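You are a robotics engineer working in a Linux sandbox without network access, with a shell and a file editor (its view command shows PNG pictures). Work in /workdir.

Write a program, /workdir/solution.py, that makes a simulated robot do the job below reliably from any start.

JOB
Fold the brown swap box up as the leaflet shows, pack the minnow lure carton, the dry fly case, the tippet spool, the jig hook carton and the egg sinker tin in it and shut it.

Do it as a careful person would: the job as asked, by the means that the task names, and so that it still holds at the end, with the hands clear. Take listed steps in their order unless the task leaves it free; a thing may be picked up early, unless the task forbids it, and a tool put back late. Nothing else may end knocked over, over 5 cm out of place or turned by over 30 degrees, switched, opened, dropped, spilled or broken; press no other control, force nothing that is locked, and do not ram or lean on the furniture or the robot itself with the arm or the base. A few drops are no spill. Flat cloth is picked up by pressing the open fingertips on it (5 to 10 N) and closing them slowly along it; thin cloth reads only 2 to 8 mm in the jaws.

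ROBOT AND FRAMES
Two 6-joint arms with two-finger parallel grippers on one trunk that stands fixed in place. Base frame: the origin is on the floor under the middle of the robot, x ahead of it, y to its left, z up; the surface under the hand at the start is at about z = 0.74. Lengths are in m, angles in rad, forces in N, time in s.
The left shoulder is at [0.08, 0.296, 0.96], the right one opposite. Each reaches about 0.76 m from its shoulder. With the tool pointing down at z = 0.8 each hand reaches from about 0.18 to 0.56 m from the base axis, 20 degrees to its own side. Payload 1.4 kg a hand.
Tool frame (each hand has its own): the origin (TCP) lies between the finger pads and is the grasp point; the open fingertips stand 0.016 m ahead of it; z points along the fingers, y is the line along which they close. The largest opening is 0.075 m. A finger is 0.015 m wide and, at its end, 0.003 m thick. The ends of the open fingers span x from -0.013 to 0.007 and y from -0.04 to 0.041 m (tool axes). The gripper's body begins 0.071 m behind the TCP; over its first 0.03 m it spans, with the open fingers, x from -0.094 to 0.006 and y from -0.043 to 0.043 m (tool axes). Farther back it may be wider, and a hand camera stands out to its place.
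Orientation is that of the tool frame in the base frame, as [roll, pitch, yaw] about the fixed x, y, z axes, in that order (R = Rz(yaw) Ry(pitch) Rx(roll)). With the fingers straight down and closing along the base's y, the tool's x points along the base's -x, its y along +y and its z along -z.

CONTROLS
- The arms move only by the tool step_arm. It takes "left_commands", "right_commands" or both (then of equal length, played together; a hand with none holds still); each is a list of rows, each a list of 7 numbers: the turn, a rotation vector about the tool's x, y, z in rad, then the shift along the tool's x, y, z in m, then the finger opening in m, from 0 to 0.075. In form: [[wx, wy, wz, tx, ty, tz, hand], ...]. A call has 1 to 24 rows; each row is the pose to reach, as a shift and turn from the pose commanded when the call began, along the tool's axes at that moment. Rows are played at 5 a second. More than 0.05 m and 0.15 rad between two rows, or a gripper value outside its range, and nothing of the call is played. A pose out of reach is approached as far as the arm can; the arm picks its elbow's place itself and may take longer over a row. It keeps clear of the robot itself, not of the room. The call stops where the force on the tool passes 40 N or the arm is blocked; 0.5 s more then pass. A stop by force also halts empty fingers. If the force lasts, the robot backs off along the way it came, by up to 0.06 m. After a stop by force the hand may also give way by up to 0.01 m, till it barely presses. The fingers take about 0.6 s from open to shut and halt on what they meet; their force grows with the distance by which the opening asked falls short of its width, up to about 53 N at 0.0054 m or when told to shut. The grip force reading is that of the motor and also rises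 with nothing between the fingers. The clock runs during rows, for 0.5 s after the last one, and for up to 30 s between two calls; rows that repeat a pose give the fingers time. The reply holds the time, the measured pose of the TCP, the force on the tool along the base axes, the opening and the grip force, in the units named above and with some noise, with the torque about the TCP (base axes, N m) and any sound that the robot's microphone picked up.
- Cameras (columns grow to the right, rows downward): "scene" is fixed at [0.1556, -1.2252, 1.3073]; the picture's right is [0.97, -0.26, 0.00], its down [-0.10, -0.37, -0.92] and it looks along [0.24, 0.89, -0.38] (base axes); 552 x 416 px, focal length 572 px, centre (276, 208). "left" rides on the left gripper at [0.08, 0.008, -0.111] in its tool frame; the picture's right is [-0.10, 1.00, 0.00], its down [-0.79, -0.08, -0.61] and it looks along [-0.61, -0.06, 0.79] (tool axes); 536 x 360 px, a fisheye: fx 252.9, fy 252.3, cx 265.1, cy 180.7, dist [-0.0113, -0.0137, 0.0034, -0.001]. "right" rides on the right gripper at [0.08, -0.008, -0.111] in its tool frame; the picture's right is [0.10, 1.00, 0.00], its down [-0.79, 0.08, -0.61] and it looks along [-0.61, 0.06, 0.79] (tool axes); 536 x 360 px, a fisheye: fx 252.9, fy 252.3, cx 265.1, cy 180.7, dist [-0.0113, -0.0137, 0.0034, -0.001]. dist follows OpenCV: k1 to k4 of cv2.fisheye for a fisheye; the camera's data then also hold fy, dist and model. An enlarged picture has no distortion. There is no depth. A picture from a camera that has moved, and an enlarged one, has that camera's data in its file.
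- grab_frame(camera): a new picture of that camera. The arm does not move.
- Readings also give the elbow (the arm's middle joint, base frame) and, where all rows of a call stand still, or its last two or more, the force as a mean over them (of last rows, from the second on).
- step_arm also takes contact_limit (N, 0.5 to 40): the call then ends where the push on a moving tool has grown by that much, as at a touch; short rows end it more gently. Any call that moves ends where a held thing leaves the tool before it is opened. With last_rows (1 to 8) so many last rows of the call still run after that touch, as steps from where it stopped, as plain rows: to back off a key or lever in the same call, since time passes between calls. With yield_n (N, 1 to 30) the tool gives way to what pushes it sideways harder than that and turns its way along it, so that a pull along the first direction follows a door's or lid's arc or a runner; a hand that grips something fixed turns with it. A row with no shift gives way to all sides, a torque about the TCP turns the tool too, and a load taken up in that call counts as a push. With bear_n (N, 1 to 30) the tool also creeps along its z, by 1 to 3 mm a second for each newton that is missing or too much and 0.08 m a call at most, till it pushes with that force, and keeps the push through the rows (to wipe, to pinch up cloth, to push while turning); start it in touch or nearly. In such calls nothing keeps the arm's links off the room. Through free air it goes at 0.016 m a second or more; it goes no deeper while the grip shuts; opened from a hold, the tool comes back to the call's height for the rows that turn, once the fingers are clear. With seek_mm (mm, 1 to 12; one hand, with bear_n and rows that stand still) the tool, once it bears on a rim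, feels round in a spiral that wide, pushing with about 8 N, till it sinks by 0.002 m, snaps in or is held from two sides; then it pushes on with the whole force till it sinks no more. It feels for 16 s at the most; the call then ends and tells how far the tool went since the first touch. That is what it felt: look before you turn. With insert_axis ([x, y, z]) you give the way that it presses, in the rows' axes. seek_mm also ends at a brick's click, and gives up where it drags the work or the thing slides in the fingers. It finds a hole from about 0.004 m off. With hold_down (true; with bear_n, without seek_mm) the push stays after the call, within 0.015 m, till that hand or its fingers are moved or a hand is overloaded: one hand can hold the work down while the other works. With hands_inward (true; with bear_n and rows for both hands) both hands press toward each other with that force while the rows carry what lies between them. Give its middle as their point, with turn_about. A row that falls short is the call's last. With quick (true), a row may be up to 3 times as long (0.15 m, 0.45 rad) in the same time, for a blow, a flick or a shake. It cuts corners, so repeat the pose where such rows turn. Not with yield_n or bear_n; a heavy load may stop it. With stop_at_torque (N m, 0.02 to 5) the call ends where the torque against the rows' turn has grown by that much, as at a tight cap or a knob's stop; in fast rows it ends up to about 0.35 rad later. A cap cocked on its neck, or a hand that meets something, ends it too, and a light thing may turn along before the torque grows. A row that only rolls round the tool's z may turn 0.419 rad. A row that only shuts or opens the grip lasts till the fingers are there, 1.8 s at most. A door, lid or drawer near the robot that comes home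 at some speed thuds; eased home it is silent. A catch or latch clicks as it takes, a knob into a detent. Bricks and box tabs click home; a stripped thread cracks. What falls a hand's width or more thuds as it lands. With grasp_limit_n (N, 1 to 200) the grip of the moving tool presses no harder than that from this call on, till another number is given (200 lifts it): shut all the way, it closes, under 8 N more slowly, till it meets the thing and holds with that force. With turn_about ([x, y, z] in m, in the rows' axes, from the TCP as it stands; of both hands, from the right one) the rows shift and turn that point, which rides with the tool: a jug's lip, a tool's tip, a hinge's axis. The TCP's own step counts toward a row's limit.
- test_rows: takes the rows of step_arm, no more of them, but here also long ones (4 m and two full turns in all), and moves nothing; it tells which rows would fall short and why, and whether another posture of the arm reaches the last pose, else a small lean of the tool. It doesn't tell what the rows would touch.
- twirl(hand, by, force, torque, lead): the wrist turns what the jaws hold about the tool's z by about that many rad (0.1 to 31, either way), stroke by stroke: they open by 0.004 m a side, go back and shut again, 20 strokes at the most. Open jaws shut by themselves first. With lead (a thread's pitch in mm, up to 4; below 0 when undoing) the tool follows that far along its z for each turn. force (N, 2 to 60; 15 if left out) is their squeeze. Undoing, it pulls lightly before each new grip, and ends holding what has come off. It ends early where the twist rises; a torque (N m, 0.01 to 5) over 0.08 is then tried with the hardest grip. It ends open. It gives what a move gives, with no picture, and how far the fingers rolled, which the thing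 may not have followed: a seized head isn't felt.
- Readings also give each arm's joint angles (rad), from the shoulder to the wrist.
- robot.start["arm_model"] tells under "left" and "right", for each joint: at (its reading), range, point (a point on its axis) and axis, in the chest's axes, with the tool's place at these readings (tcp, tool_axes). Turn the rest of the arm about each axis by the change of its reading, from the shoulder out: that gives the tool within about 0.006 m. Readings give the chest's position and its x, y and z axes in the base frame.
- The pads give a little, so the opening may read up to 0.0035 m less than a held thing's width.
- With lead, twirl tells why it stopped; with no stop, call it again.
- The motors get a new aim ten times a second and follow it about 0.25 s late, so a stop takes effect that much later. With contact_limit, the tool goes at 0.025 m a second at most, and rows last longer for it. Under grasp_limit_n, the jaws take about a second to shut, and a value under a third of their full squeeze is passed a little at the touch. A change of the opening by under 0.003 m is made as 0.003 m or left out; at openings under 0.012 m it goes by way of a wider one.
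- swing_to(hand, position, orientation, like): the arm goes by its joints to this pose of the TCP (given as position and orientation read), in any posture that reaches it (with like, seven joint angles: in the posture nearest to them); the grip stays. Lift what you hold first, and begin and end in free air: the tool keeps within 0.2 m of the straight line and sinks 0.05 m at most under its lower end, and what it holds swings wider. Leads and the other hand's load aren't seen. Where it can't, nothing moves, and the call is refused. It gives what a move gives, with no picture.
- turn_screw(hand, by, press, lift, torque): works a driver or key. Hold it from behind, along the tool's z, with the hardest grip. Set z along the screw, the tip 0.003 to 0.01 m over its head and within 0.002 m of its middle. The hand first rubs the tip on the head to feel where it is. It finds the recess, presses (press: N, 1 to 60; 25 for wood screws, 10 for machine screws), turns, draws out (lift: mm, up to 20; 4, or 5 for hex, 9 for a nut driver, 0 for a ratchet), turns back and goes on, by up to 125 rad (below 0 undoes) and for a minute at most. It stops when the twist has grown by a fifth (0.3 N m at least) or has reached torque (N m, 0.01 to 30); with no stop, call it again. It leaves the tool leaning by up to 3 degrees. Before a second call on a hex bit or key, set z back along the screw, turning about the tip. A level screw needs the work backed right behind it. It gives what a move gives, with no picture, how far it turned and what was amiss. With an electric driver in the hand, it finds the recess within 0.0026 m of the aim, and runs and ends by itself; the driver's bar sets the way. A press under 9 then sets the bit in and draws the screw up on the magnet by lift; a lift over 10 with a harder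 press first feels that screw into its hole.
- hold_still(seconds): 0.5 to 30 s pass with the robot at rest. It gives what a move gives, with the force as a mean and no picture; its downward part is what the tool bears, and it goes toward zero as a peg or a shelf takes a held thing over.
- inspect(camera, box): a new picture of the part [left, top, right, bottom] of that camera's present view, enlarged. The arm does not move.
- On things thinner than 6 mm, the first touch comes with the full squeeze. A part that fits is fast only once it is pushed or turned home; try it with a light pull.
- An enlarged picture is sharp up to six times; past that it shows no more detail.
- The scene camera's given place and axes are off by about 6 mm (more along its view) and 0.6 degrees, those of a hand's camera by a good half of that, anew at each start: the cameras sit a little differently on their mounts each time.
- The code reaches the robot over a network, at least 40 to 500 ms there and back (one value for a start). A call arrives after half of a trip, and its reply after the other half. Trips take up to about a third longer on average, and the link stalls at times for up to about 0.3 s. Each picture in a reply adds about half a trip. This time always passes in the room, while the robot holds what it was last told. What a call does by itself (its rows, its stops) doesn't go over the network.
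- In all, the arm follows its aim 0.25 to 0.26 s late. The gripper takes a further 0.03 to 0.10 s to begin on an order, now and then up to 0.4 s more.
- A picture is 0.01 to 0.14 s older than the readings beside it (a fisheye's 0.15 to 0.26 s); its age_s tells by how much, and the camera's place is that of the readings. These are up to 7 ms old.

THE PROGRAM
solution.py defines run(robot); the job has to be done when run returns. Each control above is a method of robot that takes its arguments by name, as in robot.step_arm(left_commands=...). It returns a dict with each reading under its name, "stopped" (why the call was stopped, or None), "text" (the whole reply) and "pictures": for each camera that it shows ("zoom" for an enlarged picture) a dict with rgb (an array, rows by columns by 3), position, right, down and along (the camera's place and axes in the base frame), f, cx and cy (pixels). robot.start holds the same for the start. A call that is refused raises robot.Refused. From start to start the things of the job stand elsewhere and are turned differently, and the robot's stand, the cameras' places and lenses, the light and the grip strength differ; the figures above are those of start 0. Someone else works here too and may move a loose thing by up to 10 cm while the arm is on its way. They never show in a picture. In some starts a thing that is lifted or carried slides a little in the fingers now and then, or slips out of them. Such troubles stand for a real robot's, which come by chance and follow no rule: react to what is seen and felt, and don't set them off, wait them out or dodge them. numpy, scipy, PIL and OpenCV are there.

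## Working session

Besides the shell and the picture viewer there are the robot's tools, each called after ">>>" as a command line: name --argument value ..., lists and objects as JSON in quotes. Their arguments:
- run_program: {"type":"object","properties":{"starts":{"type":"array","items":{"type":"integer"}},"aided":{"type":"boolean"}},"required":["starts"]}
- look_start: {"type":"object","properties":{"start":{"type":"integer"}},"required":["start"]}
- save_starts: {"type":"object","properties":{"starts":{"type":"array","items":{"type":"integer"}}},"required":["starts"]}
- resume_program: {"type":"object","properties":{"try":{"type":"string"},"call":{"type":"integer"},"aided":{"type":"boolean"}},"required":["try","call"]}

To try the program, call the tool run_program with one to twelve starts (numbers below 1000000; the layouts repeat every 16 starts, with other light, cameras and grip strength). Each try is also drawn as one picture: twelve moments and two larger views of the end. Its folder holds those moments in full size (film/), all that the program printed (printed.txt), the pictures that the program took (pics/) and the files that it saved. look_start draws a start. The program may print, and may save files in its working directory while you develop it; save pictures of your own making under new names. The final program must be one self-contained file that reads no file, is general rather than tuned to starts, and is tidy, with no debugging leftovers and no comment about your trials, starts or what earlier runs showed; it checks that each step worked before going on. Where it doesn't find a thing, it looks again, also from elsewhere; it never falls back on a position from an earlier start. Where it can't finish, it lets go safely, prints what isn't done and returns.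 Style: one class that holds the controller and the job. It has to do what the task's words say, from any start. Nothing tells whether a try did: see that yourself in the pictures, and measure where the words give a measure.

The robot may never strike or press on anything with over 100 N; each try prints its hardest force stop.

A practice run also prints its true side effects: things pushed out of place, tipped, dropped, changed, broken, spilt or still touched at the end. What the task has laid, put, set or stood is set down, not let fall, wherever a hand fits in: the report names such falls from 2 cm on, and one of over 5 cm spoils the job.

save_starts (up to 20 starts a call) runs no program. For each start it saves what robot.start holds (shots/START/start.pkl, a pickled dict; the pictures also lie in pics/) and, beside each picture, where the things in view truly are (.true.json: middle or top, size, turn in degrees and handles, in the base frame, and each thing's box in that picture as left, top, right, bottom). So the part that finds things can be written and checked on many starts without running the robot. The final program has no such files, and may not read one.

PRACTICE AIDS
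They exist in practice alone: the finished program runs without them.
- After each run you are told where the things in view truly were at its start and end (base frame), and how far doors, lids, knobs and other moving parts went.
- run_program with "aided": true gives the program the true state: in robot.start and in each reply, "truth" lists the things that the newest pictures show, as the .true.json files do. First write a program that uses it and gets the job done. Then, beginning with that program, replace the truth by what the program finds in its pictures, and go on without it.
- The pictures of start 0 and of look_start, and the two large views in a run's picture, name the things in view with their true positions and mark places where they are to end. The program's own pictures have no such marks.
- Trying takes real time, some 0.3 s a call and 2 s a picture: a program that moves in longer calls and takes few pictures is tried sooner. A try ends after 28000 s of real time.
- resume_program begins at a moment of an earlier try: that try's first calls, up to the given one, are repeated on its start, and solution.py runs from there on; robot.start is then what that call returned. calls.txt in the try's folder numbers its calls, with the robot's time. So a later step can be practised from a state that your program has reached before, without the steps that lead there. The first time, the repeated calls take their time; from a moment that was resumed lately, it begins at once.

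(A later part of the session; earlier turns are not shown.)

>>> run_program --starts '[208,209,210,211,212,213,214,215,216,217,218,222]'

```text
start 208: the program ran to its end; ended at 1393 s after 695 calls; force stops 0; side effects: none; picture: runs/069_start208/film.png
truly, at the start (base frame, m): brown swap box middle [0.45, -0.14, 0.741], turned -180.0 degrees; minnow lure carton middle [0.56, 0.167, 0.76], turned -90.0 degrees; brown swap box inside top [0.45, -0.142, 0.743], turned -180.0 degrees; dry fly case middle [0.475, 0.208, 0.757], turned -90.0 degrees; tippet spool middle [0.34, 0.192, 0.757], turned 95.0 degrees; jig hook carton middle [0.474, 0.116, 0.757], turned -90.0 degrees; egg sinker tin middle [0.4, 0.103, 0.758], turned 77.0 degrees; brown swap box right side middle [0.327, -0.14, 0.741], turned to 0.0 degrees (shut 90.0, open 0.0); brown swap box right front ear middle [0.327, -0.035, 0.741], turned to -0.0 degrees (shut 90.0, open 0.0); brown swap box right back ear middle [0.327, -0.243, 0.741], turned to 0.0 degrees (shut 90.0, open 0.0); brown swap box front wall middle [0.45, -0.037, 0.741], turned to -0.0 degrees (shut 90.0, open 0.0); brown swap box wall top middle [0.45, -0.012, 0.741], turned to -0.0 degrees (shut 90.0, open 0.0); swap goods board middle [0.455, 0.168, 0.744], turned -90.0 degrees; brown swap box back wall middle [0.45, -0.244, 0.741], turned to -0.0 degrees (shut 90.0, open 0.0); brown swap box inner wall middle [0.45, 0.012, 0.741], turned to 0.0 degrees (shut 90.0, open 0.0); brown swap box right lid wing middle [0.337, -0.344, 0.741], turned to 0.0 degrees (shut 90.0, open 0.0)
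truly, at the end (base frame, m): brown swap box middle [0.42, -0.095, 0.741], turned -179.0 degrees; brown swap box inside top [0.42, -0.097, 0.743], turned -179.0 degrees; brown swap box right back ear middle [0.343, -0.174, 0.763], turned to 89.3 degrees (shut 90.0, open 0.0); swap goods board middle [0.455, 0.168, 0.744], turned -90.0 degrees; brown swap box back wall middle [0.421, -0.178, 0.763], turned to 87.0 degrees (shut 90.0, open 0.0); brown swap box right lid wing middle [0.322, -0.1, 0.768], turned to 87.4 degrees (shut 90.0, open 0.0); brown swap box lid middle [0.42, -0.102, 0.785], turned to 92.9 degrees (shut 90.0, open 0.0); brown swap box right side middle [0.318, -0.096, 0.763], turned to 89.4 degrees (shut 90.0, open 0.0)
truly, parts that move: brown swap box right side turns from 90 (shut) to 0 (open) degrees: 0 at the start, 0 to 138.2 on the way, 89.4 at the end; brown swap box right front ear turns from 90 (shut) to 0 (open) degrees: -0 at the start, -8.1 to 156.8 on the way, 89.5 at the end; brown swap box right back ear turns from 90 (shut) to 0 (open) degrees: 0 at the start, -8.1 to 151 on the way, 89.3 at the end; brown swap box front wall turns from 90 (shut) to 0 (open) degrees: -0 at the start, -0.8 to 91 on the way, 89.4 at the end; brown swap box wall top turns from 90 (shut) to 0 (open) degrees: -0 at the start, -0 to 96 on the way, 82.6 at the end; brown swap box back wall turns from 90 (shut) to 0 (open) degrees: -0 at the start, -0 to 90.6 on the way, 87 at the end; brown swap box inner wall turns from 90 (shut) to 0 (open) degrees: 0 at the start, 0 to 106.7 on the way, 96.4 at the end; brown swap box right lid wing turns from 90 (shut) to 0 (open) degrees: 0 at the start, 0 to 146.7 on the way, 87.4 at the end
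The box is folded, packed and shut.

start 209: the program ran to its end; ended at 1591 s after 876 calls; force stops 0; side effects: none; picture: runs/069_start209/film.png
truly, at the start (base frame, m): brown swap box middle [0.5, -0.24, 0.741], turned -180.0 degrees; minnow lure carton middle [0.605, 0.08, 0.76], turned -90.0 degrees; brown swap box inside top [0.5, -0.242, 0.743], turned -180.0 degrees; dry fly case middle [0.52, 0.12, 0.757], turned -90.0 degrees; tippet spool middle [0.373, 0.18, 0.756], turned 121.0 degrees; jig hook carton middle [0.52, 0.028, 0.757], turned -90.0 degrees; egg sinker tin middle [0.409, 0.077, 0.758], turned -174.0 degrees; brown swap box right front ear middle [0.377, -0.135, 0.741], turned to -0.0 degrees (shut 90.0, open 0.0); brown swap box right side middle [0.377, -0.24, 0.741], turned to 0.0 degrees (shut 90.0, open 0.0); brown swap box right back ear middle [0.377, -0.343, 0.741], turned to 0.0 degrees (shut 90.0, open 0.0); brown swap box front wall middle [0.5, -0.137, 0.741], turned to -0.0 degrees (shut 90.0, open 0.0); brown swap box wall top middle [0.5, -0.112, 0.741], turned to -0.0 degrees (shut 90.0, open 0.0); brown swap box inner wall middle [0.5, -0.088, 0.741], turned to 0.0 degrees (shut 90.0, open 0.0); brown swap box back wall middle [0.5, -0.344, 0.741], turned to -0.0 degrees (shut 90.0, open 0.0); brown swap box right lid wing middle [0.387, -0.444, 0.741], turned to 0.0 degrees (shut 90.0, open 0.0); swap goods board middle [0.5, 0.08, 0.744], turned -90.0 degrees
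truly, at the end (base frame, m): brown swap box middle [0.387, -0.173, 0.741], turned 173.0 degrees; brown swap box inside top [0.387, -0.174, 0.743], turned 173.0 degrees; brown swap box back wall middle [0.377, -0.255, 0.763], turned to 87.0 degrees (shut 90.0, open 0.0); brown swap box lid middle [0.386, -0.18, 0.785], turned to 92.7 degrees (shut 90.0, open 0.0); brown swap box right lid wing middle [0.29, -0.164, 0.768], turned to 88.0 degrees (shut 90.0, open 0.0); brown swap box right side middle [0.287, -0.16, 0.763], turned to 90.8 degrees (shut 90.0, open 0.0); brown swap box left side middle [0.488, -0.185, 0.763], turned to 89.1 degrees (shut 90.0, open 0.0); brown swap box wall top middle [0.397, -0.095, 0.785], turned to 82.0 degrees (shut 90.0, open 0.0); brown swap box lid flap middle [0.396, -0.103, 0.768], turned to 86.7 degrees (shut 90.0, open 0.0); brown swap box inner wall middle [0.397, -0.098, 0.764], turned to 97.0 degrees (shut 90.0, open 0.0); brown swap box front wall middle [0.397, -0.091, 0.763], turned to 89.4 degrees (shut 90.0, open 0.0)
truly, parts that move: brown swap box right front ear turns from 90 (shut) to 0 (open) degrees: -0 at the start, -10.3 to 156.9 on the way, 89.6 at the end; brown swap box right side turns from 90 (shut) to 0 (open) degrees: 0 at the start, 0 to 139.3 on the way, 90.8 at the end; brown swap box right back ear turns from 90 (shut) to 0 (open) degrees: 0 at the start, -10.2 to 152.7 on the way, 89.4 at the end; brown swap box front wall turns from 90 (shut) to 0 (open) degrees: -0 at the start, -1.2 to 91.1 on the way, 89.4 at the end; brown swap box wall top turns from 90 (shut) to 0 (open) degrees: -0 at the start, -0 to 97.6 on the way, 82 at the end; brown swap box inner wall turns from 90 (shut) to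 0 (open) degrees: 0 at the start, 0 to 107.3 on the way, 97 at the end; brown swap box back wall turns from 90 (shut) to 0 (open) degrees: -0 at the start, -0.1 to 90.6 on the way, 87 at the end; brown swap box right lid wing turns from 90 (shut) to 0 (open) degrees: 0 at the start, -0.2 to 147.9 on the way, 88 at the end
The box is folded, packed and shut.

start 210: the program ran to its end; ended at 1595 s after 789 calls; force stops 0; side effects: none; picture: runs/069_start210/film.png
truly, at the start (base frame, m): brown swap box middle [0.35, -0.09, 0.741], turned -180.0 degrees; minnow lure carton middle [0.469, 0.232, 0.76], turned -86.0 degrees; brown swap box inside top [0.35, -0.092, 0.743], turned -180.0 degrees; dry fly case middle [0.382, 0.267, 0.757], turned -86.0 degrees; tippet spool middle [0.298, 0.292, 0.757], turned 106.0 degrees; jig hook carton middle [0.388, 0.175, 0.757], turned -86.0 degrees; egg sinker tin middle [0.462, 0.125, 0.755], turned -76.0 degrees; brown swap box right front ear middle [0.227, 0.015, 0.741], turned to -0.0 degrees (shut 90.0, open 0.0); brown swap box right side middle [0.227, -0.09, 0.741], turned to 0.0 degrees (shut 90.0, open 0.0); brown swap box front wall middle [0.35, 0.013, 0.741], turned to -0.0 degrees (shut 90.0, open 0.0); brown swap box wall top middle [0.35, 0.038, 0.741], turned to -0.0 degrees (shut 90.0, open 0.0); brown swap box inner wall middle [0.35, 0.062, 0.741], turned to 0.0 degrees (shut 90.0, open 0.0); brown swap box right back ear middle [0.227, -0.193, 0.741], turned to 0.0 degrees (shut 90.0, open 0.0); brown swap box back wall middle [0.35, -0.194, 0.741], turned to -0.0 degrees (shut 90.0, open 0.0); swap goods board middle [0.364, 0.225, 0.744], turned -86.0 degrees; brown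 swap box left front ear middle [0.473, 0.015, 0.741], turned to -0.0 degrees (shut 90.0, open 0.0)
truly, at the end (base frame, m): brown swap box middle [0.407, -0.104, 0.741], turned -180.0 degrees; brown swap box inside top [0.407, -0.106, 0.743], turned -180.0 degrees; swap goods board middle [0.364, 0.225, 0.744], turned -86.0 degrees; brown swap box right back ear middle [0.331, -0.183, 0.763], turned to 89.4 degrees (shut 90.0, open 0.0); brown swap box back wall middle [0.408, -0.187, 0.763], turned to 87.0 degrees (shut 90.0, open 0.0); brown swap box right lid wing middle [0.31, -0.109, 0.768], turned to 87.9 degrees (shut 90.0, open 0.0); brown swap box lid middle [0.407, -0.111, 0.785], turned to 92.9 degrees (shut 90.0, open 0.0); brown swap box right side middle [0.306, -0.105, 0.763], turned to 90.5 degrees (shut 90.0, open 0.0)
truly, parts that move: brown swap box right front ear turns from 90 (shut) to 0 (open) degrees: -0 at the start, -9.6 to 159.4 on the way, 89.6 at the end; brown swap box right side turns from 90 (shut) to 0 (open) degrees: 0 at the start, 0 to 138.9 on the way, 90.5 at the end; brown swap box front wall turns from 90 (shut) to 0 (open) degrees: -0 at the start, -0.6 to 91 on the way, 89.4 at the end; brown swap box wall top turns from 90 (shut) to 0 (open) degrees: -0 at the start, -0 to 97.4 on the way, 82.6 at the end; brown swap box inner wall turns from 90 (shut) to 0 (open) degrees: 0 at the start, 0 to 109.3 on the way, 96.4 at the end; brown swap box right back ear turns from 90 (shut) to 0 (open) degrees: 0 at the start, -9.5 to 151.4 on the way, 89.4 at the end; brown swap box back wall turns from 90 (shut) to 0 (open) degrees: -0 at the start, -0 to 90.6 on the way, 87 at the end; brown swap box left front ear turns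 from 90 (shut) to 0 (open) degrees: -0 at the start, -26.5 to 153.1 on the way, 89.5 at the end
The box is folded, packed and shut.

start 211: the program ran to its end; ended at 1280 s after 730 calls; force stops 0; side effects: none; picture: runs/069_start211/film.png
truly, at the start (base frame, m): brown swap box middle [0.45, -0.19, 0.741], turned -180.0 degrees; minnow lure carton middle [0.561, 0.119, 0.76], turned -93.0 degrees; brown swap box inside top [0.45, -0.192, 0.743], turned -180.0 degrees; dry fly case middle [0.478, 0.162, 0.757], turned -93.0 degrees; tippet spool middle [0.322, 0.183, 0.757], turned 52.0 degrees; jig hook carton middle [0.473, 0.071, 0.757], turned -93.0 degrees; egg sinker tin middle [0.357, 0.037, 0.758], turned 130.0 degrees; brown swap box right side middle [0.327, -0.19, 0.741], turned to 0.0 degrees (shut 90.0, open 0.0); brown swap box right back ear middle [0.327, -0.293, 0.741], turned to 0.0 degrees (shut 90.0, open 0.0); brown swap box right front ear middle [0.327, -0.085, 0.741], turned to -0.0 degrees (shut 90.0, open 0.0); brown swap box back wall middle [0.45, -0.294, 0.741], turned to -0.0 degrees (shut 90.0, open 0.0); brown swap box front wall middle [0.45, -0.087, 0.741], turned to -0.0 degrees (shut 90.0, open 0.0); brown swap box wall top middle [0.45, -0.062, 0.741], turned to -0.0 degrees (shut 90.0, open 0.0); brown swap box inner wall middle [0.45, -0.038, 0.741], turned to 0.0 degrees (shut 90.0, open 0.0); brown swap box left side middle [0.573, -0.19, 0.741], turned to 0.0 degrees (shut 90.0, open 0.0); brown swap box right lid wing middle [0.337, -0.394, 0.741], turned to 0.0 degrees (shut 90.0, open 0.0)
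truly, at the end (base frame, m): brown swap box middle [0.394, -0.192, 0.741], turned 161.0 degrees; brown swap box inside top [0.394, -0.193, 0.743], turned 161.0 degrees; brown swap box back wall middle [0.367, -0.27, 0.763], turned to 87.0 degrees (shut 90.0, open 0.0); brown swap box right back ear middle [0.296, -0.241, 0.763], turned to 89.3 degrees (shut 90.0, open 0.0); brown swap box lid middle [0.392, -0.198, 0.784], turned to 93.0 degrees (shut 90.0, open 0.0); brown swap box right lid wing middle [0.301, -0.164, 0.768], turned to 87.7 degrees (shut 90.0, open 0.0); brown swap box left side middle [0.491, -0.225, 0.763], turned to 89.1 degrees (shut 90.0, open 0.0); brown swap box right side middle [0.298, -0.158, 0.763], turned to 90.2 degrees (shut 90.0, open 0.0); swap goods board middle [0.456, 0.124, 0.744], turned -93.0 degrees; brown swap box wall top middle [0.42, -0.117, 0.785], turned to 81.7 degrees (shut 90.0, open 0.0); brown swap box lid flap middle [0.417, -0.125, 0.767], turned to 86.4 degrees (shut 90.0, open 0.0); brown swap box inner wall middle [0.419, -0.121, 0.764], turned to 97.2 degrees (shut 90.0, open 0.0); brown swap box front wall middle [0.421, -0.114, 0.763], turned to 89.4 degrees (shut 90.0, open 0.0); brown swap box right front ear middle [0.35, -0.093, 0.763], turned to 89.6 degrees (shut 90.0, open 0.0)
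truly, parts that move: brown swap box right side turns from 90 (shut) to 0 (open) degrees: 0 at the start, 0 to 139.9 on the way, 90.2 at the end; brown swap box right back ear turns from 90 (shut) to 0 (open) degrees: 0 at the start, -11.7 to 153 on the way, 89.3 at the end; brown swap box right front ear turns from 90 (shut) to 0 (open) degrees: -0 at the start, -11.7 to 156 on the way, 89.6 at the end; brown swap box back wall turns from 90 (shut) to 0 (open) degrees: -0 at the start, -0 to 90.6 on the way, 87 at the end; brown swap box front wall turns from 90 (shut) to 0 (open) degrees: -0 at the start, -1 to 90.9 on the way, 89.4 at the end; brown swap box wall top turns from 90 (shut) to 0 (open) degrees: -0 at the start, -0 to 97.7 on the way, 81.7 at the end; brown swap box inner wall turns from 90 (shut) to 0 (open) degrees: 0 at the start, 0 to 108 on the way, 97.2 at the end; brown swap box left side turns from 90 (shut) to 0 (open) degrees: 0 at the start, 0 to 144.3 on the way, 89.1 at the end
The box is folded, packed and shut.

start 212: the program ran to its end; ended at 1448 s after 692 calls; force stops 0; side effects: none; picture: runs/069_start212/film.png
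truly, at the start (base frame, m): brown swap box middle [0.4, -0.14, 0.741], turned -180.0 degrees; minnow lure carton middle [0.5, 0.17, 0.76], turned -94.0 degrees; brown swap box inside top [0.4, -0.142, 0.743], turned -180.0 degrees; dry fly case middle [0.418, 0.216, 0.757], turned -94.0 degrees; tippet spool middle [0.35, 0.228, 0.757], turned -174.0 degrees; jig hook carton middle [0.411, 0.124, 0.757], turned -94.0 degrees; egg sinker tin middle [0.244, 0.084, 0.755], turned -80.0 degrees; brown swap box right front ear middle [0.277, -0.035, 0.741], turned to -0.0 degrees (shut 90.0, open 0.0); brown swap box front wall middle [0.4, -0.037, 0.741], turned to -0.0 degrees (shut 90.0, open 0.0); brown swap box right side middle [0.277, -0.14, 0.741], turned to 0.0 degrees (shut 90.0, open 0.0); brown swap box wall top middle [0.4, -0.012, 0.741], turned to -0.0 degrees (shut 90.0, open 0.0); brown swap box inner wall middle [0.4, 0.012, 0.741], turned to 0.0 degrees (shut 90.0, open 0.0); brown swap box right back ear middle [0.277, -0.243, 0.741], turned to 0.0 degrees (shut 90.0, open 0.0); brown swap box back wall middle [0.4, -0.244, 0.741], turned to -0.0 degrees (shut 90.0, open 0.0); brown swap box left front ear middle [0.523, -0.035, 0.741], turned to -0.0 degrees (shut 90.0, open 0.0); brown swap box left side middle [0.523, -0.14, 0.741], turned to 0.0 degrees (shut 90.0, open 0.0)
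truly, at the end (base frame, m): brown swap box middle [0.408, -0.094, 0.741], turned -180.0 degrees; brown swap box inside top [0.408, -0.095, 0.743], turned -180.0 degrees; swap goods board middle [0.395, 0.177, 0.744], turned -94.0 degrees; brown swap box right back ear middle [0.331, -0.173, 0.763], turned to 89.3 degrees (shut 90.0, open 0.0); brown swap box back wall middle [0.408, -0.177, 0.763], turned to 87.0 degrees (shut 90.0, open 0.0); brown swap box right lid wing middle [0.31, -0.098, 0.768], turned to 87.4 degrees (shut 90.0, open 0.0); brown swap box lid middle [0.408, -0.101, 0.785], turned to 92.8 degrees (shut 90.0, open 0.0); brown swap box right side middle [0.306, -0.094, 0.763], turned to 89.5 degrees (shut 90.0, open 0.0)
truly, parts that move: brown swap box right front ear turns from 90 (shut) to 0 (open) degrees: -0 at the start, -18 to 155.5 on the way, 89.5 at the end; brown swap box front wall turns from 90 (shut) to 0 (open) degrees: -0 at the start, -0.8 to 91.3 on the way, 89.4 at the end; brown swap box right side turns from 90 (shut) to 0 (open) degrees: 0 at the start, 0 to 142.3 on the way, 89.5 at the end; brown swap box wall top turns from 90 (shut) to 0 (open) degrees: -0 at the start, -0 to 96.6 on the way, 83 at the end; brown swap box inner wall turns from 90 (shut) to 0 (open) degrees: 0 at the start, 0 to 107.4 on the way, 96 at the end; brown swap box right back ear turns from 90 (shut) to 0 (open) degrees: 0 at the start, -18 to 151.5 on the way, 89.3 at the end; brown swap box back wall turns from 90 (shut) to 0 (open) degrees: -0 at the start, -0 to 90.6 on the way, 87 at the end; brown swap box left front ear turns from 90 (shut) to 0 (open) degrees: -0 at the start, -14.4 to 155.7 on the way, 89.5 at the end
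The box is folded, packed and shut.

start 213: the program ran to its end; ended at 1448 s after 769 calls; force stops 0; side effects: none; picture: runs/069_start213/film.png
truly, at the start (base frame, m): brown swap box middle [0.5, -0.14, 0.741], turned -180.0 degrees; minnow lure carton middle [0.618, 0.172, 0.76], turned -89.0 degrees; brown swap box inside top [0.5, -0.142, 0.743], turned -180.0 degrees; dry fly case middle [0.532, 0.21, 0.757], turned -89.0 degrees; tippet spool middle [0.403, 0.249, 0.757], turned -157.0 degrees; jig hook carton middle [0.534, 0.118, 0.757], turned -89.0 degrees; egg sinker tin middle [0.433, 0.094, 0.758], turned 47.0 degrees; brown swap box right side middle [0.377, -0.14, 0.741], turned to 0.0 degrees (shut 90.0, open 0.0); brown swap box right front ear middle [0.377, -0.035, 0.741], turned to -0.0 degrees (shut 90.0, open 0.0); brown swap box right back ear middle [0.377, -0.243, 0.741], turned to 0.0 degrees (shut 90.0, open 0.0); swap goods board middle [0.513, 0.17, 0.744], turned -89.0 degrees; brown swap box front wall middle [0.5, -0.037, 0.741], turned to -0.0 degrees (shut 90.0, open 0.0); brown swap box wall top middle [0.5, -0.012, 0.741], turned to -0.0 degrees (shut 90.0, open 0.0); brown swap box back wall middle [0.5, -0.244, 0.741], turned to -0.0 degrees (shut 90.0, open 0.0); brown swap box inner wall middle [0.5, 0.012, 0.741], turned to 0.0 degrees (shut 90.0, open 0.0); brown swap box right lid wing middle [0.387, -0.344, 0.741], turned to 0.0 degrees (shut 90.0, open 0.0)
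truly, at the end (base frame, m): brown swap box middle [0.429, -0.09, 0.741], turned -179.0 degrees; brown swap box inside top [0.429, -0.092, 0.743], turned -179.0 degrees; brown swap box right back ear middle [0.353, -0.17, 0.763], turned to 89.3 degrees (shut 90.0, open 0.0); brown swap box back wall middle [0.431, -0.173, 0.763], turned to 87.0 degrees (shut 90.0, open 0.0); swap goods board middle [0.515, 0.17, 0.744], turned -90.0 degrees; brown swap box right lid wing middle [0.332, -0.096, 0.768], turned to 87.5 degrees (shut 90.0, open 0.0); brown swap box lid middle [0.43, -0.098, 0.785], turned to 92.9 degrees (shut 90.0, open 0.0); brown swap box right side middle [0.328, -0.092, 0.763], turned to 89.9 degrees (shut 90.0, open 0.0)
truly, parts that move: brown swap box right side turns from 90 (shut) to 0 (open) degrees: 0 at the start, 0 to 138.8 on the way, 89.9 at the end; brown swap box right front ear turns from 90 (shut) to 0 (open) degrees: -0 at the start, -9.2 to 154.7 on the way, 89.5 at the end; brown swap box right back ear turns from 90 (shut) to 0 (open) degrees: 0 at the start, -9.2 to 156.6 on the way, 89.3 at the end; brown swap box front wall turns from 90 (shut) to 0 (open) degrees: -0 at the start, -0.7 to 91.3 on the way, 89.3 at the end; brown swap box wall top turns from 90 (shut) to 0 (open) degrees: -0 at the start, -0 to 97.6 on the way, 83.3 at the end; brown swap box back wall turns from 90 (shut) to 0 (open) degrees: -0 at the start, -0.1 to 90.7 on the way, 87 at the end; brown swap box inner wall turns from 90 (shut) to 0 (open) degrees: 0 at the start, 0 to 110 on the way, 95.7 at the end; brown swap box right lid wing turns from 90 (shut) to 0 (open) degrees: 0 at the start, 0 to 147.6 on the way, 87.5 at the end
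The box is folded, packed and shut.

start 214: the program ran to its end; ended at 1300 s after 718 calls; force stops 0; side effects: none; picture: runs/069_start214/film.png
truly, at the start (base frame, m): brown swap box middle [0.45, -0.14, 0.741], turned -180.0 degrees; minnow lure carton middle [0.559, 0.173, 0.76], turned -91.0 degrees; brown swap box inside top [0.45, -0.142, 0.743], turned -180.0 degrees; dry fly case middle [0.474, 0.213, 0.757], turned -91.0 degrees; tippet spool middle [0.317, 0.251, 0.757], turned -160.0 degrees; jig hook carton middle [0.473, 0.121, 0.757], turned -91.0 degrees; egg sinker tin middle [0.552, 0.266, 0.758], turned 179.0 degrees; brown swap box right side middle [0.327, -0.14, 0.741], turned to 0.0 degrees (shut 90.0, open 0.0); brown swap box right front ear middle [0.327, -0.035, 0.741], turned to -0.0 degrees (shut 90.0, open 0.0); swap goods board middle [0.454, 0.174, 0.744], turned -91.0 degrees; brown swap box right back ear middle [0.327, -0.243, 0.741], turned to 0.0 degrees (shut 90.0, open 0.0); brown swap box front wall middle [0.45, -0.037, 0.741], turned to -0.0 degrees (shut 90.0, open 0.0); brown swap box wall top middle [0.45, -0.012, 0.741], turned to -0.0 degrees (shut 90.0, open 0.0); brown swap box inner wall middle [0.45, 0.012, 0.741], turned to 0.0 degrees (shut 90.0, open 0.0); brown swap box back wall middle [0.45, -0.244, 0.741], turned to -0.0 degrees (shut 90.0, open 0.0); brown swap box right lid wing middle [0.337, -0.344, 0.741], turned to 0.0 degrees (shut 90.0, open 0.0)
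truly, at the end (base frame, m): brown swap box middle [0.413, -0.08, 0.741], turned -178.0 degrees; brown swap box inside top [0.413, -0.082, 0.743], turned -178.0 degrees; brown swap box right back ear middle [0.339, -0.162, 0.763], turned to 89.3 degrees (shut 90.0, open 0.0); swap goods board middle [0.454, 0.173, 0.744], turned -91.0 degrees; brown swap box back wall middle [0.416, -0.163, 0.763], turned to 87.0 degrees (shut 90.0, open 0.0); brown swap box right lid wing middle [0.315, -0.088, 0.768], turned to 87.4 degrees (shut 90.0, open 0.0); brown swap box lid middle [0.413, -0.087, 0.784], turned to 92.9 degrees (shut 90.0, open 0.0); brown swap box right side middle [0.311, -0.084, 0.763], turned to 89.6 degrees (shut 90.0, open 0.0)
truly, parts that move: brown swap box right side turns from 90 (shut) to 0 (open) degrees: 0 at the start, 0 to 138.6 on the way, 89.6 at the end; brown swap box right front ear turns from 90 (shut) to 0 (open) degrees: -0 at the start, -8.9 to 156.3 on the way, 89.5 at the end; brown swap box right back ear turns from 90 (shut) to 0 (open) degrees: 0 at the start, -8.9 to 154.7 on the way, 89.3 at the end; brown swap box front wall turns from 90 (shut) to 0 (open) degrees: -0 at the start, -0.4 to 90.8 on the way, 89.3 at the end; brown swap box wall top turns from 90 (shut) to 0 (open) degrees: -0 at the start, -0 to 97.9 on the way, 83.3 at the end; brown swap box inner wall turns from 90 (shut) to 0 (open) degrees: 0 at the start, 0 to 106.9 on the way, 95.7 at the end; brown swap box back wall turns from 90 (shut) to 0 (open) degrees: -0 at the start, -0 to 90.7 on the way, 87 at the end; brown swap box right lid wing turns from 90 (shut) to 0 (open) degrees: 0 at the start, 0 to 146.3 on the way, 87.4 at the end
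The box is folded, packed and shut.

start 215: the program ran to its end; ended at 1439 s after 814 calls; force stops 0; side effects: none; picture: runs/069_start215/film.png
truly, at the start (base frame, m): brown swap box middle [0.35, -0.24, 0.741], turned -180.0 degrees; minnow lure carton middle [0.454, 0.071, 0.76], turned -95.0 degrees; brown swap box inside top [0.35, -0.242, 0.743], turned -180.0 degrees; dry fly case middle [0.372, 0.118, 0.757], turned -95.0 degrees; tippet spool middle [0.208, 0.151, 0.756], turned -29.0 degrees; jig hook carton middle [0.365, 0.027, 0.757], turned -95.0 degrees; egg sinker tin middle [0.294, -0.01, 0.758], turned 167.0 degrees; swap goods board middle [0.349, 0.08, 0.744], turned -95.0 degrees; brown swap box front wall middle [0.35, -0.137, 0.741], turned to -0.0 degrees (shut 90.0, open 0.0); brown swap box right side middle [0.227, -0.24, 0.741], turned to 0.0 degrees (shut 90.0, open 0.0); brown swap box wall top middle [0.35, -0.112, 0.741], turned to -0.0 degrees (shut 90.0, open 0.0); brown swap box back wall middle [0.35, -0.344, 0.741], turned to -0.0 degrees (shut 90.0, open 0.0); brown swap box inner wall middle [0.35, -0.088, 0.741], turned to 0.0 degrees (shut 90.0, open 0.0); brown swap box right front ear middle [0.227, -0.135, 0.741], turned to -0.0 degrees (shut 90.0, open 0.0); brown swap box left side middle [0.473, -0.24, 0.741], turned to 0.0 degrees (shut 90.0, open 0.0); brown swap box right back ear middle [0.227, -0.343, 0.741], turned to 0.0 degrees (shut 90.0, open 0.0)
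truly, at the end (base frame, m): brown swap box middle [0.382, -0.166, 0.741], turned 171.0 degrees; brown swap box inside top [0.382, -0.167, 0.743], turned 171.0 degrees; brown swap box back wall middle [0.369, -0.247, 0.763], turned to 87.0 degrees (shut 90.0, open 0.0); brown swap box right back ear middle [0.293, -0.231, 0.763], turned to 89.3 degrees (shut 90.0, open 0.0); brown swap box lid middle [0.381, -0.173, 0.785], turned to 92.7 degrees (shut 90.0, open 0.0); brown swap box right lid wing middle [0.285, -0.154, 0.768], turned to 87.5 degrees (shut 90.0, open 0.0); brown swap box right side middle [0.282, -0.149, 0.763], turned to 89.4 degrees (shut 90.0, open 0.0); brown swap box left side middle [0.483, -0.182, 0.763], turned to 89.0 degrees (shut 90.0, open 0.0); swap goods board middle [0.349, 0.08, 0.744], turned -95.0 degrees; brown swap box wall top middle [0.395, -0.088, 0.785], turned to 81.7 degrees (shut 90.0, open 0.0); box leaflet middle [0.651, -0.261, 0.873], turned -97.0 degrees; brown swap box lid flap middle [0.393, -0.096, 0.768], turned to 86.7 degrees (shut 90.0, open 0.0); brown swap box inner wall middle [0.394, -0.092, 0.764], turned to 97.3 degrees (shut 90.0, open 0.0); brown swap box right front ear middle [0.321, -0.076, 0.763], turned to 89.5 degrees (shut 90.0, open 0.0); brown swap box front wall middle [0.395, -0.085, 0.763], turned to 89.4 degrees (shut 90.0, open 0.0)
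truly, parts that move: brown swap box front wall turns from 90 (shut) to 0 (open) degrees: -0 at the start, -1.9 to 90.9 on the way, 89.4 at the end; brown swap box right side turns from 90 (shut) to 0 (open) degrees: 0 at the start, 0 to 141.5 on the way, 89.4 at the end; brown swap box wall top turns from 90 (shut) to 0 (open) degrees: -0 at the start, -0.4 to 97.3 on the way, 81.7 at the end; brown swap box back wall turns from 90 (shut) to 0 (open) degrees: -0 at the start, -0.3 to 90.6 on the way, 87 at the end; brown swap box inner wall turns from 90 (shut) to 0 (open) degrees: 0 at the start, -0.2 to 108.2 on the way, 97.3 at the end; brown swap box right front ear turns from 90 (shut) to 0 (open) degrees: -0 at the start, -14.9 to 155 on the way, 89.5 at the end; brown swap box left side turns from 90 (shut) to 0 (open) degrees: 0 at the start, 0 to 144 on the way, 89 at the end; brown swap box right back ear turns from 90 (shut) to 0 (open) degrees: 0 at the start, -14.9 to 151.7 on the way, 89.3 at the end
The box is folded, packed and shut.

start 216: the program ran to its end; ended at 1276 s after 736 calls; force stops 0; side effects: none; picture: runs/069_start216/film.png
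truly, at the start (base frame, m): brown swap box middle [0.5, -0.24, 0.741], turned -180.0 degrees; minnow lure carton middle [0.606, 0.083, 0.76], turned -87.0 degrees; brown swap box inside top [0.5, -0.242, 0.743], turned -180.0 degrees; dry fly case middle [0.519, 0.118, 0.757], turned -87.0 degrees; tippet spool middle [0.438, 0.162, 0.757], turned 106.0 degrees; jig hook carton middle [0.524, 0.027, 0.757], turned -87.0 degrees; egg sinker tin middle [0.459, -0.011, 0.758], turned 98.0 degrees; swap goods board middle [0.501, 0.077, 0.744], turned -87.0 degrees; brown swap box right front ear middle [0.377, -0.135, 0.741], turned to -0.0 degrees (shut 90.0, open 0.0); brown swap box right side middle [0.377, -0.24, 0.741], turned to 0.0 degrees (shut 90.0, open 0.0); brown swap box right back ear middle [0.377, -0.343, 0.741], turned to 0.0 degrees (shut 90.0, open 0.0); brown swap box inner wall middle [0.5, -0.088, 0.741], turned to 0.0 degrees (shut 90.0, open 0.0); brown swap box wall top middle [0.5, -0.112, 0.741], turned to -0.0 degrees (shut 90.0, open 0.0); brown swap box front wall middle [0.5, -0.137, 0.741], turned to -0.0 degrees (shut 90.0, open 0.0); brown swap box back wall middle [0.5, -0.344, 0.741], turned to -0.0 degrees (shut 90.0, open 0.0); brown swap box right lid wing middle [0.387, -0.444, 0.741], turned to 0.0 degrees (shut 90.0, open 0.0)
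truly, at the end (base frame, m): brown swap box middle [0.397, -0.177, 0.741], turned 171.0 degrees; brown swap box inside top [0.397, -0.178, 0.743], turned 171.0 degrees; brown swap box back wall middle [0.383, -0.258, 0.763], turned to 87.0 degrees (shut 90.0, open 0.0); brown swap box right back ear middle [0.308, -0.241, 0.763], turned to 89.3 degrees (shut 90.0, open 0.0); brown swap box lid middle [0.396, -0.184, 0.785], turned to 92.8 degrees (shut 90.0, open 0.0); brown swap box right lid wing middle [0.3, -0.165, 0.768], turned to 87.4 degrees (shut 90.0, open 0.0); brown swap box right side middle [0.297, -0.16, 0.763], turned to 89.6 degrees (shut 90.0, open 0.0); brown swap box left side middle [0.497, -0.193, 0.763], turned to 89.1 degrees (shut 90.0, open 0.0); brown swap box wall top middle [0.41, -0.099, 0.785], turned to 80.7 degrees (shut 90.0, open 0.0); brown swap box lid flap middle [0.408, -0.107, 0.768], turned to 86.7 degrees (shut 90.0, open 0.0); brown swap box inner wall middle [0.409, -0.103, 0.765], turned to 98.3 degrees (shut 90.0, open 0.0); brown swap box right front ear middle [0.336, -0.087, 0.763], turned to 89.5 degrees (shut 90.0, open 0.0); brown swap box front wall middle [0.41, -0.096, 0.763], turned to 89.4 degrees (shut 90.0, open 0.0)
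truly, parts that move: brown swap box right front ear turns from 90 (shut) to 0 (open) degrees: -0 at the start, -10.5 to 154.5 on the way, 89.5 at the end; brown swap box right side turns from 90 (shut) to 0 (open) degrees: 0 at the start, 0 to 139.4 on the way, 89.6 at the end; brown swap box right back ear turns from 90 (shut) to 0 (open) degrees: 0 at the start, -10.5 to 150.9 on the way, 89.3 at the end; brown swap box inner wall turns from 90 (shut) to 0 (open) degrees: 0 at the start, 0 to 107 on the way, 98.3 at the end; brown swap box wall top turns from 90 (shut) to 0 (open) degrees: -0 at the start, -0 to 96.9 on the way, 80.7 at the end; brown swap box front wall turns from 90 (shut) to 0 (open) degrees: -0 at the start, -0.6 to 91.1 on the way, 89.4 at the end; brown swap box back wall turns from 90 (shut) to 0 (open) degrees: -0 at the start, -0 to 90.6 on the way, 87 at the end; brown swap box right lid wing turns from 90 (shut) to 0 (open) degrees: 0 at the start, -0.3 to 147.3 on the way, 87.4 at the end
The box is folded, packed and shut.

start 217: the program ran to its end; ended at 1629 s after 809 calls; force stops 0; side effects: none; picture: runs/069_start217/film.png
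truly, at the start (base frame, m): brown swap box middle [0.35, -0.24, 0.741], turned -180.0 degrees; minnow lure carton middle [0.462, 0.062, 0.76], turned -98.0 degrees; brown swap box inside top [0.35, -0.242, 0.743], turned -180.0 degrees; dry fly case middle [0.383, 0.114, 0.757], turned -98.0 degrees; tippet spool middle [0.227, 0.169, 0.756], turned 90.0 degrees; jig hook carton middle [0.371, 0.023, 0.757], turned -98.0 degrees; egg sinker tin middle [0.216, 0.003, 0.758], turned 136.0 degrees; swap goods board middle [0.358, 0.077, 0.744], turned -98.0 degrees; brown swap box front wall middle [0.35, -0.137, 0.741], turned to -0.0 degrees (shut 90.0, open 0.0); brown swap box wall top middle [0.35, -0.112, 0.741], turned to -0.0 degrees (shut 90.0, open 0.0); brown swap box inner wall middle [0.35, -0.088, 0.741], turned to 0.0 degrees (shut 90.0, open 0.0); brown swap box right front ear middle [0.227, -0.135, 0.741], turned to -0.0 degrees (shut 90.0, open 0.0); brown swap box right side middle [0.227, -0.24, 0.741], turned to 0.0 degrees (shut 90.0, open 0.0); brown swap box left front ear middle [0.473, -0.135, 0.741], turned to -0.0 degrees (shut 90.0, open 0.0); brown swap box left side middle [0.473, -0.24, 0.741], turned to 0.0 degrees (shut 90.0, open 0.0); brown swap box back wall middle [0.35, -0.344, 0.741], turned to -0.0 degrees (shut 90.0, open 0.0)
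truly, at the end (base frame, m): brown swap box middle [0.383, -0.177, 0.741], turned 171.0 degrees; brown swap box inside top [0.383, -0.179, 0.743], turned 171.0 degrees; brown swap box back wall middle [0.371, -0.259, 0.763], turned to 87.1 degrees (shut 90.0, open 0.0); brown swap box right back ear middle [0.295, -0.243, 0.763], turned to 89.3 degrees (shut 90.0, open 0.0); brown swap box lid middle [0.382, -0.184, 0.784], turned to 93.1 degrees (shut 90.0, open 0.0); brown swap box right lid wing middle [0.286, -0.166, 0.768], turned to 87.5 degrees (shut 90.0, open 0.0); brown swap box right side middle [0.283, -0.161, 0.763], turned to 89.4 degrees (shut 90.0, open 0.0); brown swap box left side middle [0.484, -0.192, 0.763], turned to 89.1 degrees (shut 90.0, open 0.0); brown swap box wall top middle [0.395, -0.099, 0.785], turned to 79.2 degrees (shut 90.0, open 0.0); swap goods board middle [0.358, 0.077, 0.744], turned -98.0 degrees; brown swap box lid flap middle [0.394, -0.108, 0.767], turned to 86.4 degrees (shut 90.0, open 0.0); brown swap box inner wall middle [0.395, -0.103, 0.765], turned to 99.7 degrees (shut 90.0, open 0.0); brown swap box right front ear middle [0.321, -0.088, 0.763], turned to 89.5 degrees (shut 90.0, open 0.0); box leaflet middle [0.666, -0.287, 0.873], turned -85.0 degrees; brown swap box front wall middle [0.396, -0.096, 0.763], turned to 89.4 degrees (shut 90.0, open 0.0)
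truly, parts that move: brown swap box front wall turns from 90 (shut) to 0 (open) degrees: -0 at the start, -1.2 to 91 on the way, 89.4 at the end; brown swap box wall top turns from 90 (shut) to 0 (open) degrees: -0 at the start, -0.1 to 96.8 on the way, 79.2 at the end; brown swap box inner wall turns from 90 (shut) to 0 (open) degrees: 0 at the start, 0 to 106.3 on the way, 99.7 at the end; brown swap box right front ear turns from 90 (shut) to 0 (open) degrees: -0 at the start, -8.9 to 160.1 on the way, 89.5 at the end; brown swap box right side turns from 90 (shut) to 0 (open) degrees: 0 at the start, 0 to 138.6 on the way, 89.4 at the end; brown swap box left front ear turns from 90 (shut) to 0 (open) degrees: -0 at the start, -21.9 to 151.9 on the way, 89.5 at the end; brown swap box left side turns from 90 (shut) to 0 (open) degrees: 0 at the start, 0 to 143.8 on the way, 89.1 at the end; brown swap box back wall turns from 90 (shut) to 0 (open) degrees: -0 at the start, -0.1 to 90.7 on the way, 87.1 at the end
The box is folded, packed and shut.

start 218: the program ran to its end; ended at 1453 s after 776 calls; force stops 0; side effects: none; picture: runs/069_start218/film.png
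truly, at the start (base frame, m): brown swap box middle [0.35, -0.19, 0.741], turned -180.0 degrees; minnow lure carton middle [0.455, 0.13, 0.76], turned -90.0 degrees; brown swap box inside top [0.35, -0.192, 0.743], turned -180.0 degrees; dry fly case middle [0.37, 0.17, 0.757], turned -90.0 degrees; tippet spool middle [0.452, 0.041, 0.757], turned 84.0 degrees; jig hook carton middle [0.37, 0.078, 0.757], turned -90.0 degrees; egg sinker tin middle [0.266, 0.142, 0.758], turned 81.0 degrees; swap goods board middle [0.35, 0.13, 0.744], turned -90.0 degrees; brown swap box front wall middle [0.35, -0.087, 0.741], turned to -0.0 degrees (shut 90.0, open 0.0); brown swap box right side middle [0.227, -0.19, 0.741], turned to 0.0 degrees (shut 90.0, open 0.0); brown swap box wall top middle [0.35, -0.062, 0.741], turned to -0.0 degrees (shut 90.0, open 0.0); brown swap box right front ear middle [0.227, -0.085, 0.741], turned to -0.0 degrees (shut 90.0, open 0.0); brown swap box inner wall middle [0.35, -0.038, 0.741], turned to 0.0 degrees (shut 90.0, open 0.0); brown swap box back wall middle [0.35, -0.294, 0.741], turned to -0.0 degrees (shut 90.0, open 0.0); brown swap box right back ear middle [0.227, -0.293, 0.741], turned to 0.0 degrees (shut 90.0, open 0.0); brown swap box left side middle [0.473, -0.19, 0.741], turned to 0.0 degrees (shut 90.0, open 0.0)
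truly, at the end (base frame, m): brown swap box middle [0.402, -0.167, 0.741], turned 174.0 degrees; brown swap box inside top [0.402, -0.168, 0.743], turned 174.0 degrees; brown swap box right back ear middle [0.317, -0.237, 0.763], turned to 89.3 degrees (shut 90.0, open 0.0); brown swap box back wall middle [0.394, -0.249, 0.763], turned to 87.0 degrees (shut 90.0, open 0.0); brown swap box lid middle [0.401, -0.174, 0.785], turned to 92.9 degrees (shut 90.0, open 0.0); brown swap box right lid wing middle [0.304, -0.161, 0.768], turned to 87.4 degrees (shut 90.0, open 0.0); brown swap box right side middle [0.301, -0.157, 0.763], turned to 89.6 degrees (shut 90.0, open 0.0); swap goods board middle [0.35, 0.13, 0.744], turned -90.0 degrees; brown swap box left side middle [0.503, -0.177, 0.763], turned to 89.1 degrees (shut 90.0, open 0.0); brown swap box wall top middle [0.41, -0.089, 0.785], turned to 80.4 degrees (shut 90.0, open 0.0); box leaflet middle [0.643, -0.231, 0.873], turned -89.0 degrees; brown swap box lid flap middle [0.409, -0.097, 0.767], turned to 86.5 degrees (shut 90.0, open 0.0); brown swap box right front ear middle [0.336, -0.081, 0.763], turned to 89.5 degrees (shut 90.0, open 0.0); brown swap box inner wall middle [0.409, -0.092, 0.765], turned to 98.5 degrees (shut 90.0, open 0.0); brown swap box front wall middle [0.41, -0.085, 0.763], turned to 89.4 degrees (shut 90.0, open 0.0)
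truly, parts that move: brown swap box front wall turns from 90 (shut) to 0 (open) degrees: -0 at the start, -0.8 to 91 on the way, 89.4 at the end; brown swap box right side turns from 90 (shut) to 0 (open) degrees: 0 at the start, 0 to 140.5 on the way, 89.6 at the end; brown swap box wall top turns from 90 (shut) to 0 (open) degrees: -0 at the start, -0 to 97 on the way, 80.4 at the end; brown swap box right front ear turns from 90 (shut) to 0 (open) degrees: -0 at the start, -12.8 to 160.1 on the way, 89.5 at the end; brown swap box inner wall turns from 90 (shut) to 0 (open) degrees: 0 at the start, 0 to 107.7 on the way, 98.5 at the end; brown swap box back wall turns from 90 (shut) to 0 (open) degrees: -0 at the start, -0.2 to 90.7 on the way, 87 at the end; brown swap box right back ear turns from 90 (shut) to 0 (open) degrees: 0 at the start, -12.8 to 155 on the way, 89.3 at the end; brown swap box left side turns from 90 (shut) to 0 (open) degrees: 0 at the start, 0 to 143.9 on the way, 89.1 at the end
The box is folded, packed and shut.

start 222: the program ran to its end; ended at 1684 s after 875 calls; force stops 0; side effects: none; picture: runs/069_start222/film.png
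truly, at the start (base frame, m): brown swap box middle [0.45, -0.29, 0.741], turned -180.0 degrees; minnow lure carton middle [0.566, 0.007, 0.76], turned -100.0 degrees; brown swap box inside top [0.45, -0.292, 0.743], turned -180.0 degrees; dry fly case middle [0.488, 0.06, 0.757], turned -100.0 degrees; tippet spool middle [0.401, -0.023, 0.757], turned 109.0 degrees; jig hook carton middle [0.473, -0.031, 0.757], turned -100.0 degrees; egg sinker tin middle [0.313, 0.052, 0.755], turned 3.0 degrees; brown swap box right side middle [0.327, -0.29, 0.741], turned to 0.0 degrees (shut 90.0, open 0.0); brown swap box right front ear middle [0.327, -0.185, 0.741], turned to -0.0 degrees (shut 90.0, open 0.0); brown swap box front wall middle [0.45, -0.187, 0.741], turned to -0.0 degrees (shut 90.0, open 0.0); brown swap box right back ear middle [0.327, -0.393, 0.741], turned to 0.0 degrees (shut 90.0, open 0.0); brown swap box wall top middle [0.45, -0.162, 0.741], turned to -0.0 degrees (shut 90.0, open 0.0); brown swap box inner wall middle [0.45, -0.138, 0.741], turned to 0.0 degrees (shut 90.0, open 0.0); brown swap box back wall middle [0.45, -0.394, 0.741], turned to -0.0 degrees (shut 90.0, open 0.0); brown swap box left side middle [0.573, -0.29, 0.741], turned to 0.0 degrees (shut 90.0, open 0.0); brown swap box right lid wing middle [0.337, -0.494, 0.741], turned to 0.0 degrees (shut 90.0, open 0.0)
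truly, at the end (base frame, m): brown swap box middle [0.354, -0.22, 0.741], turned 163.0 degrees; brown swap box inside top [0.354, -0.222, 0.743], turned 163.0 degrees; brown swap box back wall middle [0.33, -0.299, 0.763], turned to 87.0 degrees (shut 90.0, open 0.0); brown swap box right back ear middle [0.257, -0.273, 0.763], turned to 89.3 degrees (shut 90.0, open 0.0); brown swap box lid middle [0.352, -0.227, 0.784], turned to 93.1 degrees (shut 90.0, open 0.0); brown swap box right lid wing middle [0.26, -0.196, 0.768], turned to 87.4 degrees (shut 90.0, open 0.0); brown swap box left side middle [0.452, -0.25, 0.763], turned to 89.1 degrees (shut 90.0, open 0.0); brown swap box right side middle [0.257, -0.19, 0.763], turned to 89.6 degrees (shut 90.0, open 0.0); brown swap box wall top middle [0.378, -0.145, 0.785], turned to 82.7 degrees (shut 90.0, open 0.0); brown swap box lid flap middle [0.375, -0.153, 0.767], turned to 86.4 degrees (shut 90.0, open 0.0); brown swap box inner wall middle [0.376, -0.149, 0.764], turned to 96.3 degrees (shut 90.0, open 0.0); brown swap box front wall middle [0.378, -0.142, 0.763], turned to 89.4 degrees (shut 90.0, open 0.0); brown swap box right front ear middle [0.306, -0.124, 0.763], turned to 89.5 degrees (shut 90.0, open 0.0)
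truly, parts that move: brown swap box right side turns from 90 (shut) to 0 (open) degrees: 0 at the start, 0 to 140 on the way, 89.6 at the end; brown swap box right front ear turns from 90 (shut) to 0 (open) degrees: -0 at the start, -11.7 to 154.6 on the way, 89.5 at the end; brown swap box front wall turns from 90 (shut) to 0 (open) degrees: -0 at the start, -0.5 to 90.8 on the way, 89.4 at the end; brown swap box right back ear turns from 90 (shut) to 0 (open) degrees: 0 at the start, -11.7 to 148.1 on the way, 89.3 at the end; brown swap box wall top turns from 90 (shut) to 0 (open) degrees: -0 at the start, -0 to 97.4 on the way, 82.7 at the end; brown swap box inner wall turns from 90 (shut) to 0 (open) degrees: 0 at the start, 0 to 106.2 on the way, 96.3 at the end; brown swap box back wall turns from 90 (shut) to 0 (open) degrees: -0 at the start, -0.2 to 90.6 on the way, 87 at the end; brown swap box left side turns from 90 (shut) to 0 (open) degrees: 0 at the start, 0 to 145.9 on the way, 89.1 at the end
The box is folded, packed and shut.
```

```bash
cd /workdir && cat chk.py && python3 chk.py 069; for s in 208 209 210 211 212 213 214 215 216 217 218 222; do echo "$s: $(cat runs/069_start$s/printed.txt | tr '\n' ' ')"; done; head -5 runs/069_start208/calls.txt; cmp solution.py bak/solution_069.py && echo "solution is the clean build"
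```

```text
import glob,sys,cv2,numpy as np,re
run=sys.argv[1]; A=[];B=[]
for d in sorted(glob.glob('runs/%s_start*'%run)):
    P=sorted(glob.glob(d+'/pics/*.png'),key=lambda p:int(re.search(r'/(\d+)_\w+\.png',p).group(1)))
    c=[p for q,p in zip(P,P[1:]) if 'left' in p and 'left' in q]
    im=cv2.resize(cv2.imread(c[-1])[:300,68:468],(400,300)); cv2.putText(im,d[-3:]+' '+c[-1].split('/')[-1][:4],(3,16),0,.55,(0,255,255),2); A.append(im)
    F=sorted(glob.glob(d+'/film/*.png'))
    odd=[l.strip()[:110] for l in open(d+'/calls.txt') if len(l.split())>4 or 'swing' in l]
    print(d,len(P),P[-1].split('/')[-1],odd)
print([f.split('/')[-1] for f in F])
while len(A)%4: A.append(A[0]*0)
cv2.imwrite('v/packed_%s.jpg'%run,np.vstack([np.hstack(A[i:i+4]) for i in range(0,len(A),4)]))
runs/069_start208 155 751_left.png ['330 676.4 s swing_to', '331 677.4 s swing_to', '335 682.9 s swing_to', '336 683.9 s swing_to']
runs/069_start209 189 937_left.png ['453 830.2 s swing_to', '454 831.1 s swing_to', '457 835.2 s swing_to', '458 836.1 s swing_to', '461 840.5 s swing_to', '462 841.4 s swing_to', '655 1260.9 s swing_to', '656 1261.8 s swing_to']
runs/069_start210 181 851_left.png ['433 868.8 s swing_to', '434 869.9 s swing_to']
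runs/069_start211 163 784_left.png ['336 612.7 s swing_to', '337 613.5 s swing_to']
runs/069_start212 153 751_left.png ['330 714.7 s swing_to', '331 715.7 s swing_to']
runs/069_start213 170 828_left.png ['374 726.9 s swing_to', '375 727.8 s swing_to', '378 732.9 s swing_to', '379 733.9 s swing_to']
runs/069_start214 160 772_left.png ['355 657.6 s swing_to', '356 658.4 s swing_to', '359 662.4 s swing_to', '360 663.2 s swing_to']
runs/069_start215 176 871_left.png ['411 752.0 s swing_to', '412 752.8 s swing_to', '415 756.9 s swing_to', '416 757.7 s swing_to', '419 761.7 s swing_to', '420 762.5 s swing_to', '423 766.4 s swing_to', '424 767.2 s swing_to']
runs/069_start216 160 790_left.png ['307 558.8 s swing_to', '355 631.9 s swing_to', '356 632.6 s swing_to']
runs/069_start217 182 869_left.png ['428 870.2 s swing_to', '429 871.2 s swing_to']
runs/069_start218 175 834_left.png ['413 774.5 s swing_to', '414 775.4 s swing_to', '417 779.5 s swing_to', '418 780.4 s swing_to']
runs/069_start222 192 936_left.png ['451 878.6 s swing_to', '452 879.5 s swing_to']
['00_0s.png', '01_47s.png', '02_90s.png', '03_150s.png', '04_214s.png', '05_361s.png', '06_536s.png', '07_800s.png', '08_940s.png', '09_1176s.png', '10_1384s.png', '11_1684s.png']
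208: The box is folded, packed and shut. 
209: The box is folded, packed and shut. 
210: The box is folded, packed and shut. 
211: The box is folded, packed and shut. 
212: The box is folded, packed and shut. 
213: The box is folded, packed and shut. 
214: The box is folded, packed and shut. 
215: The box is folded, packed and shut. 
216: The box is folded, packed and shut. 
217: The box is folded, packed and shut. 
218: The box is folded, packed and shut. 
222: The box is folded, packed and shut. 
1 2.6 s step_arm
2 4.6 s step_arm
3 5.6 s step_arm
4 5.9 s grab_frame
5 9.7 s step_arm
solution is the clean build
```

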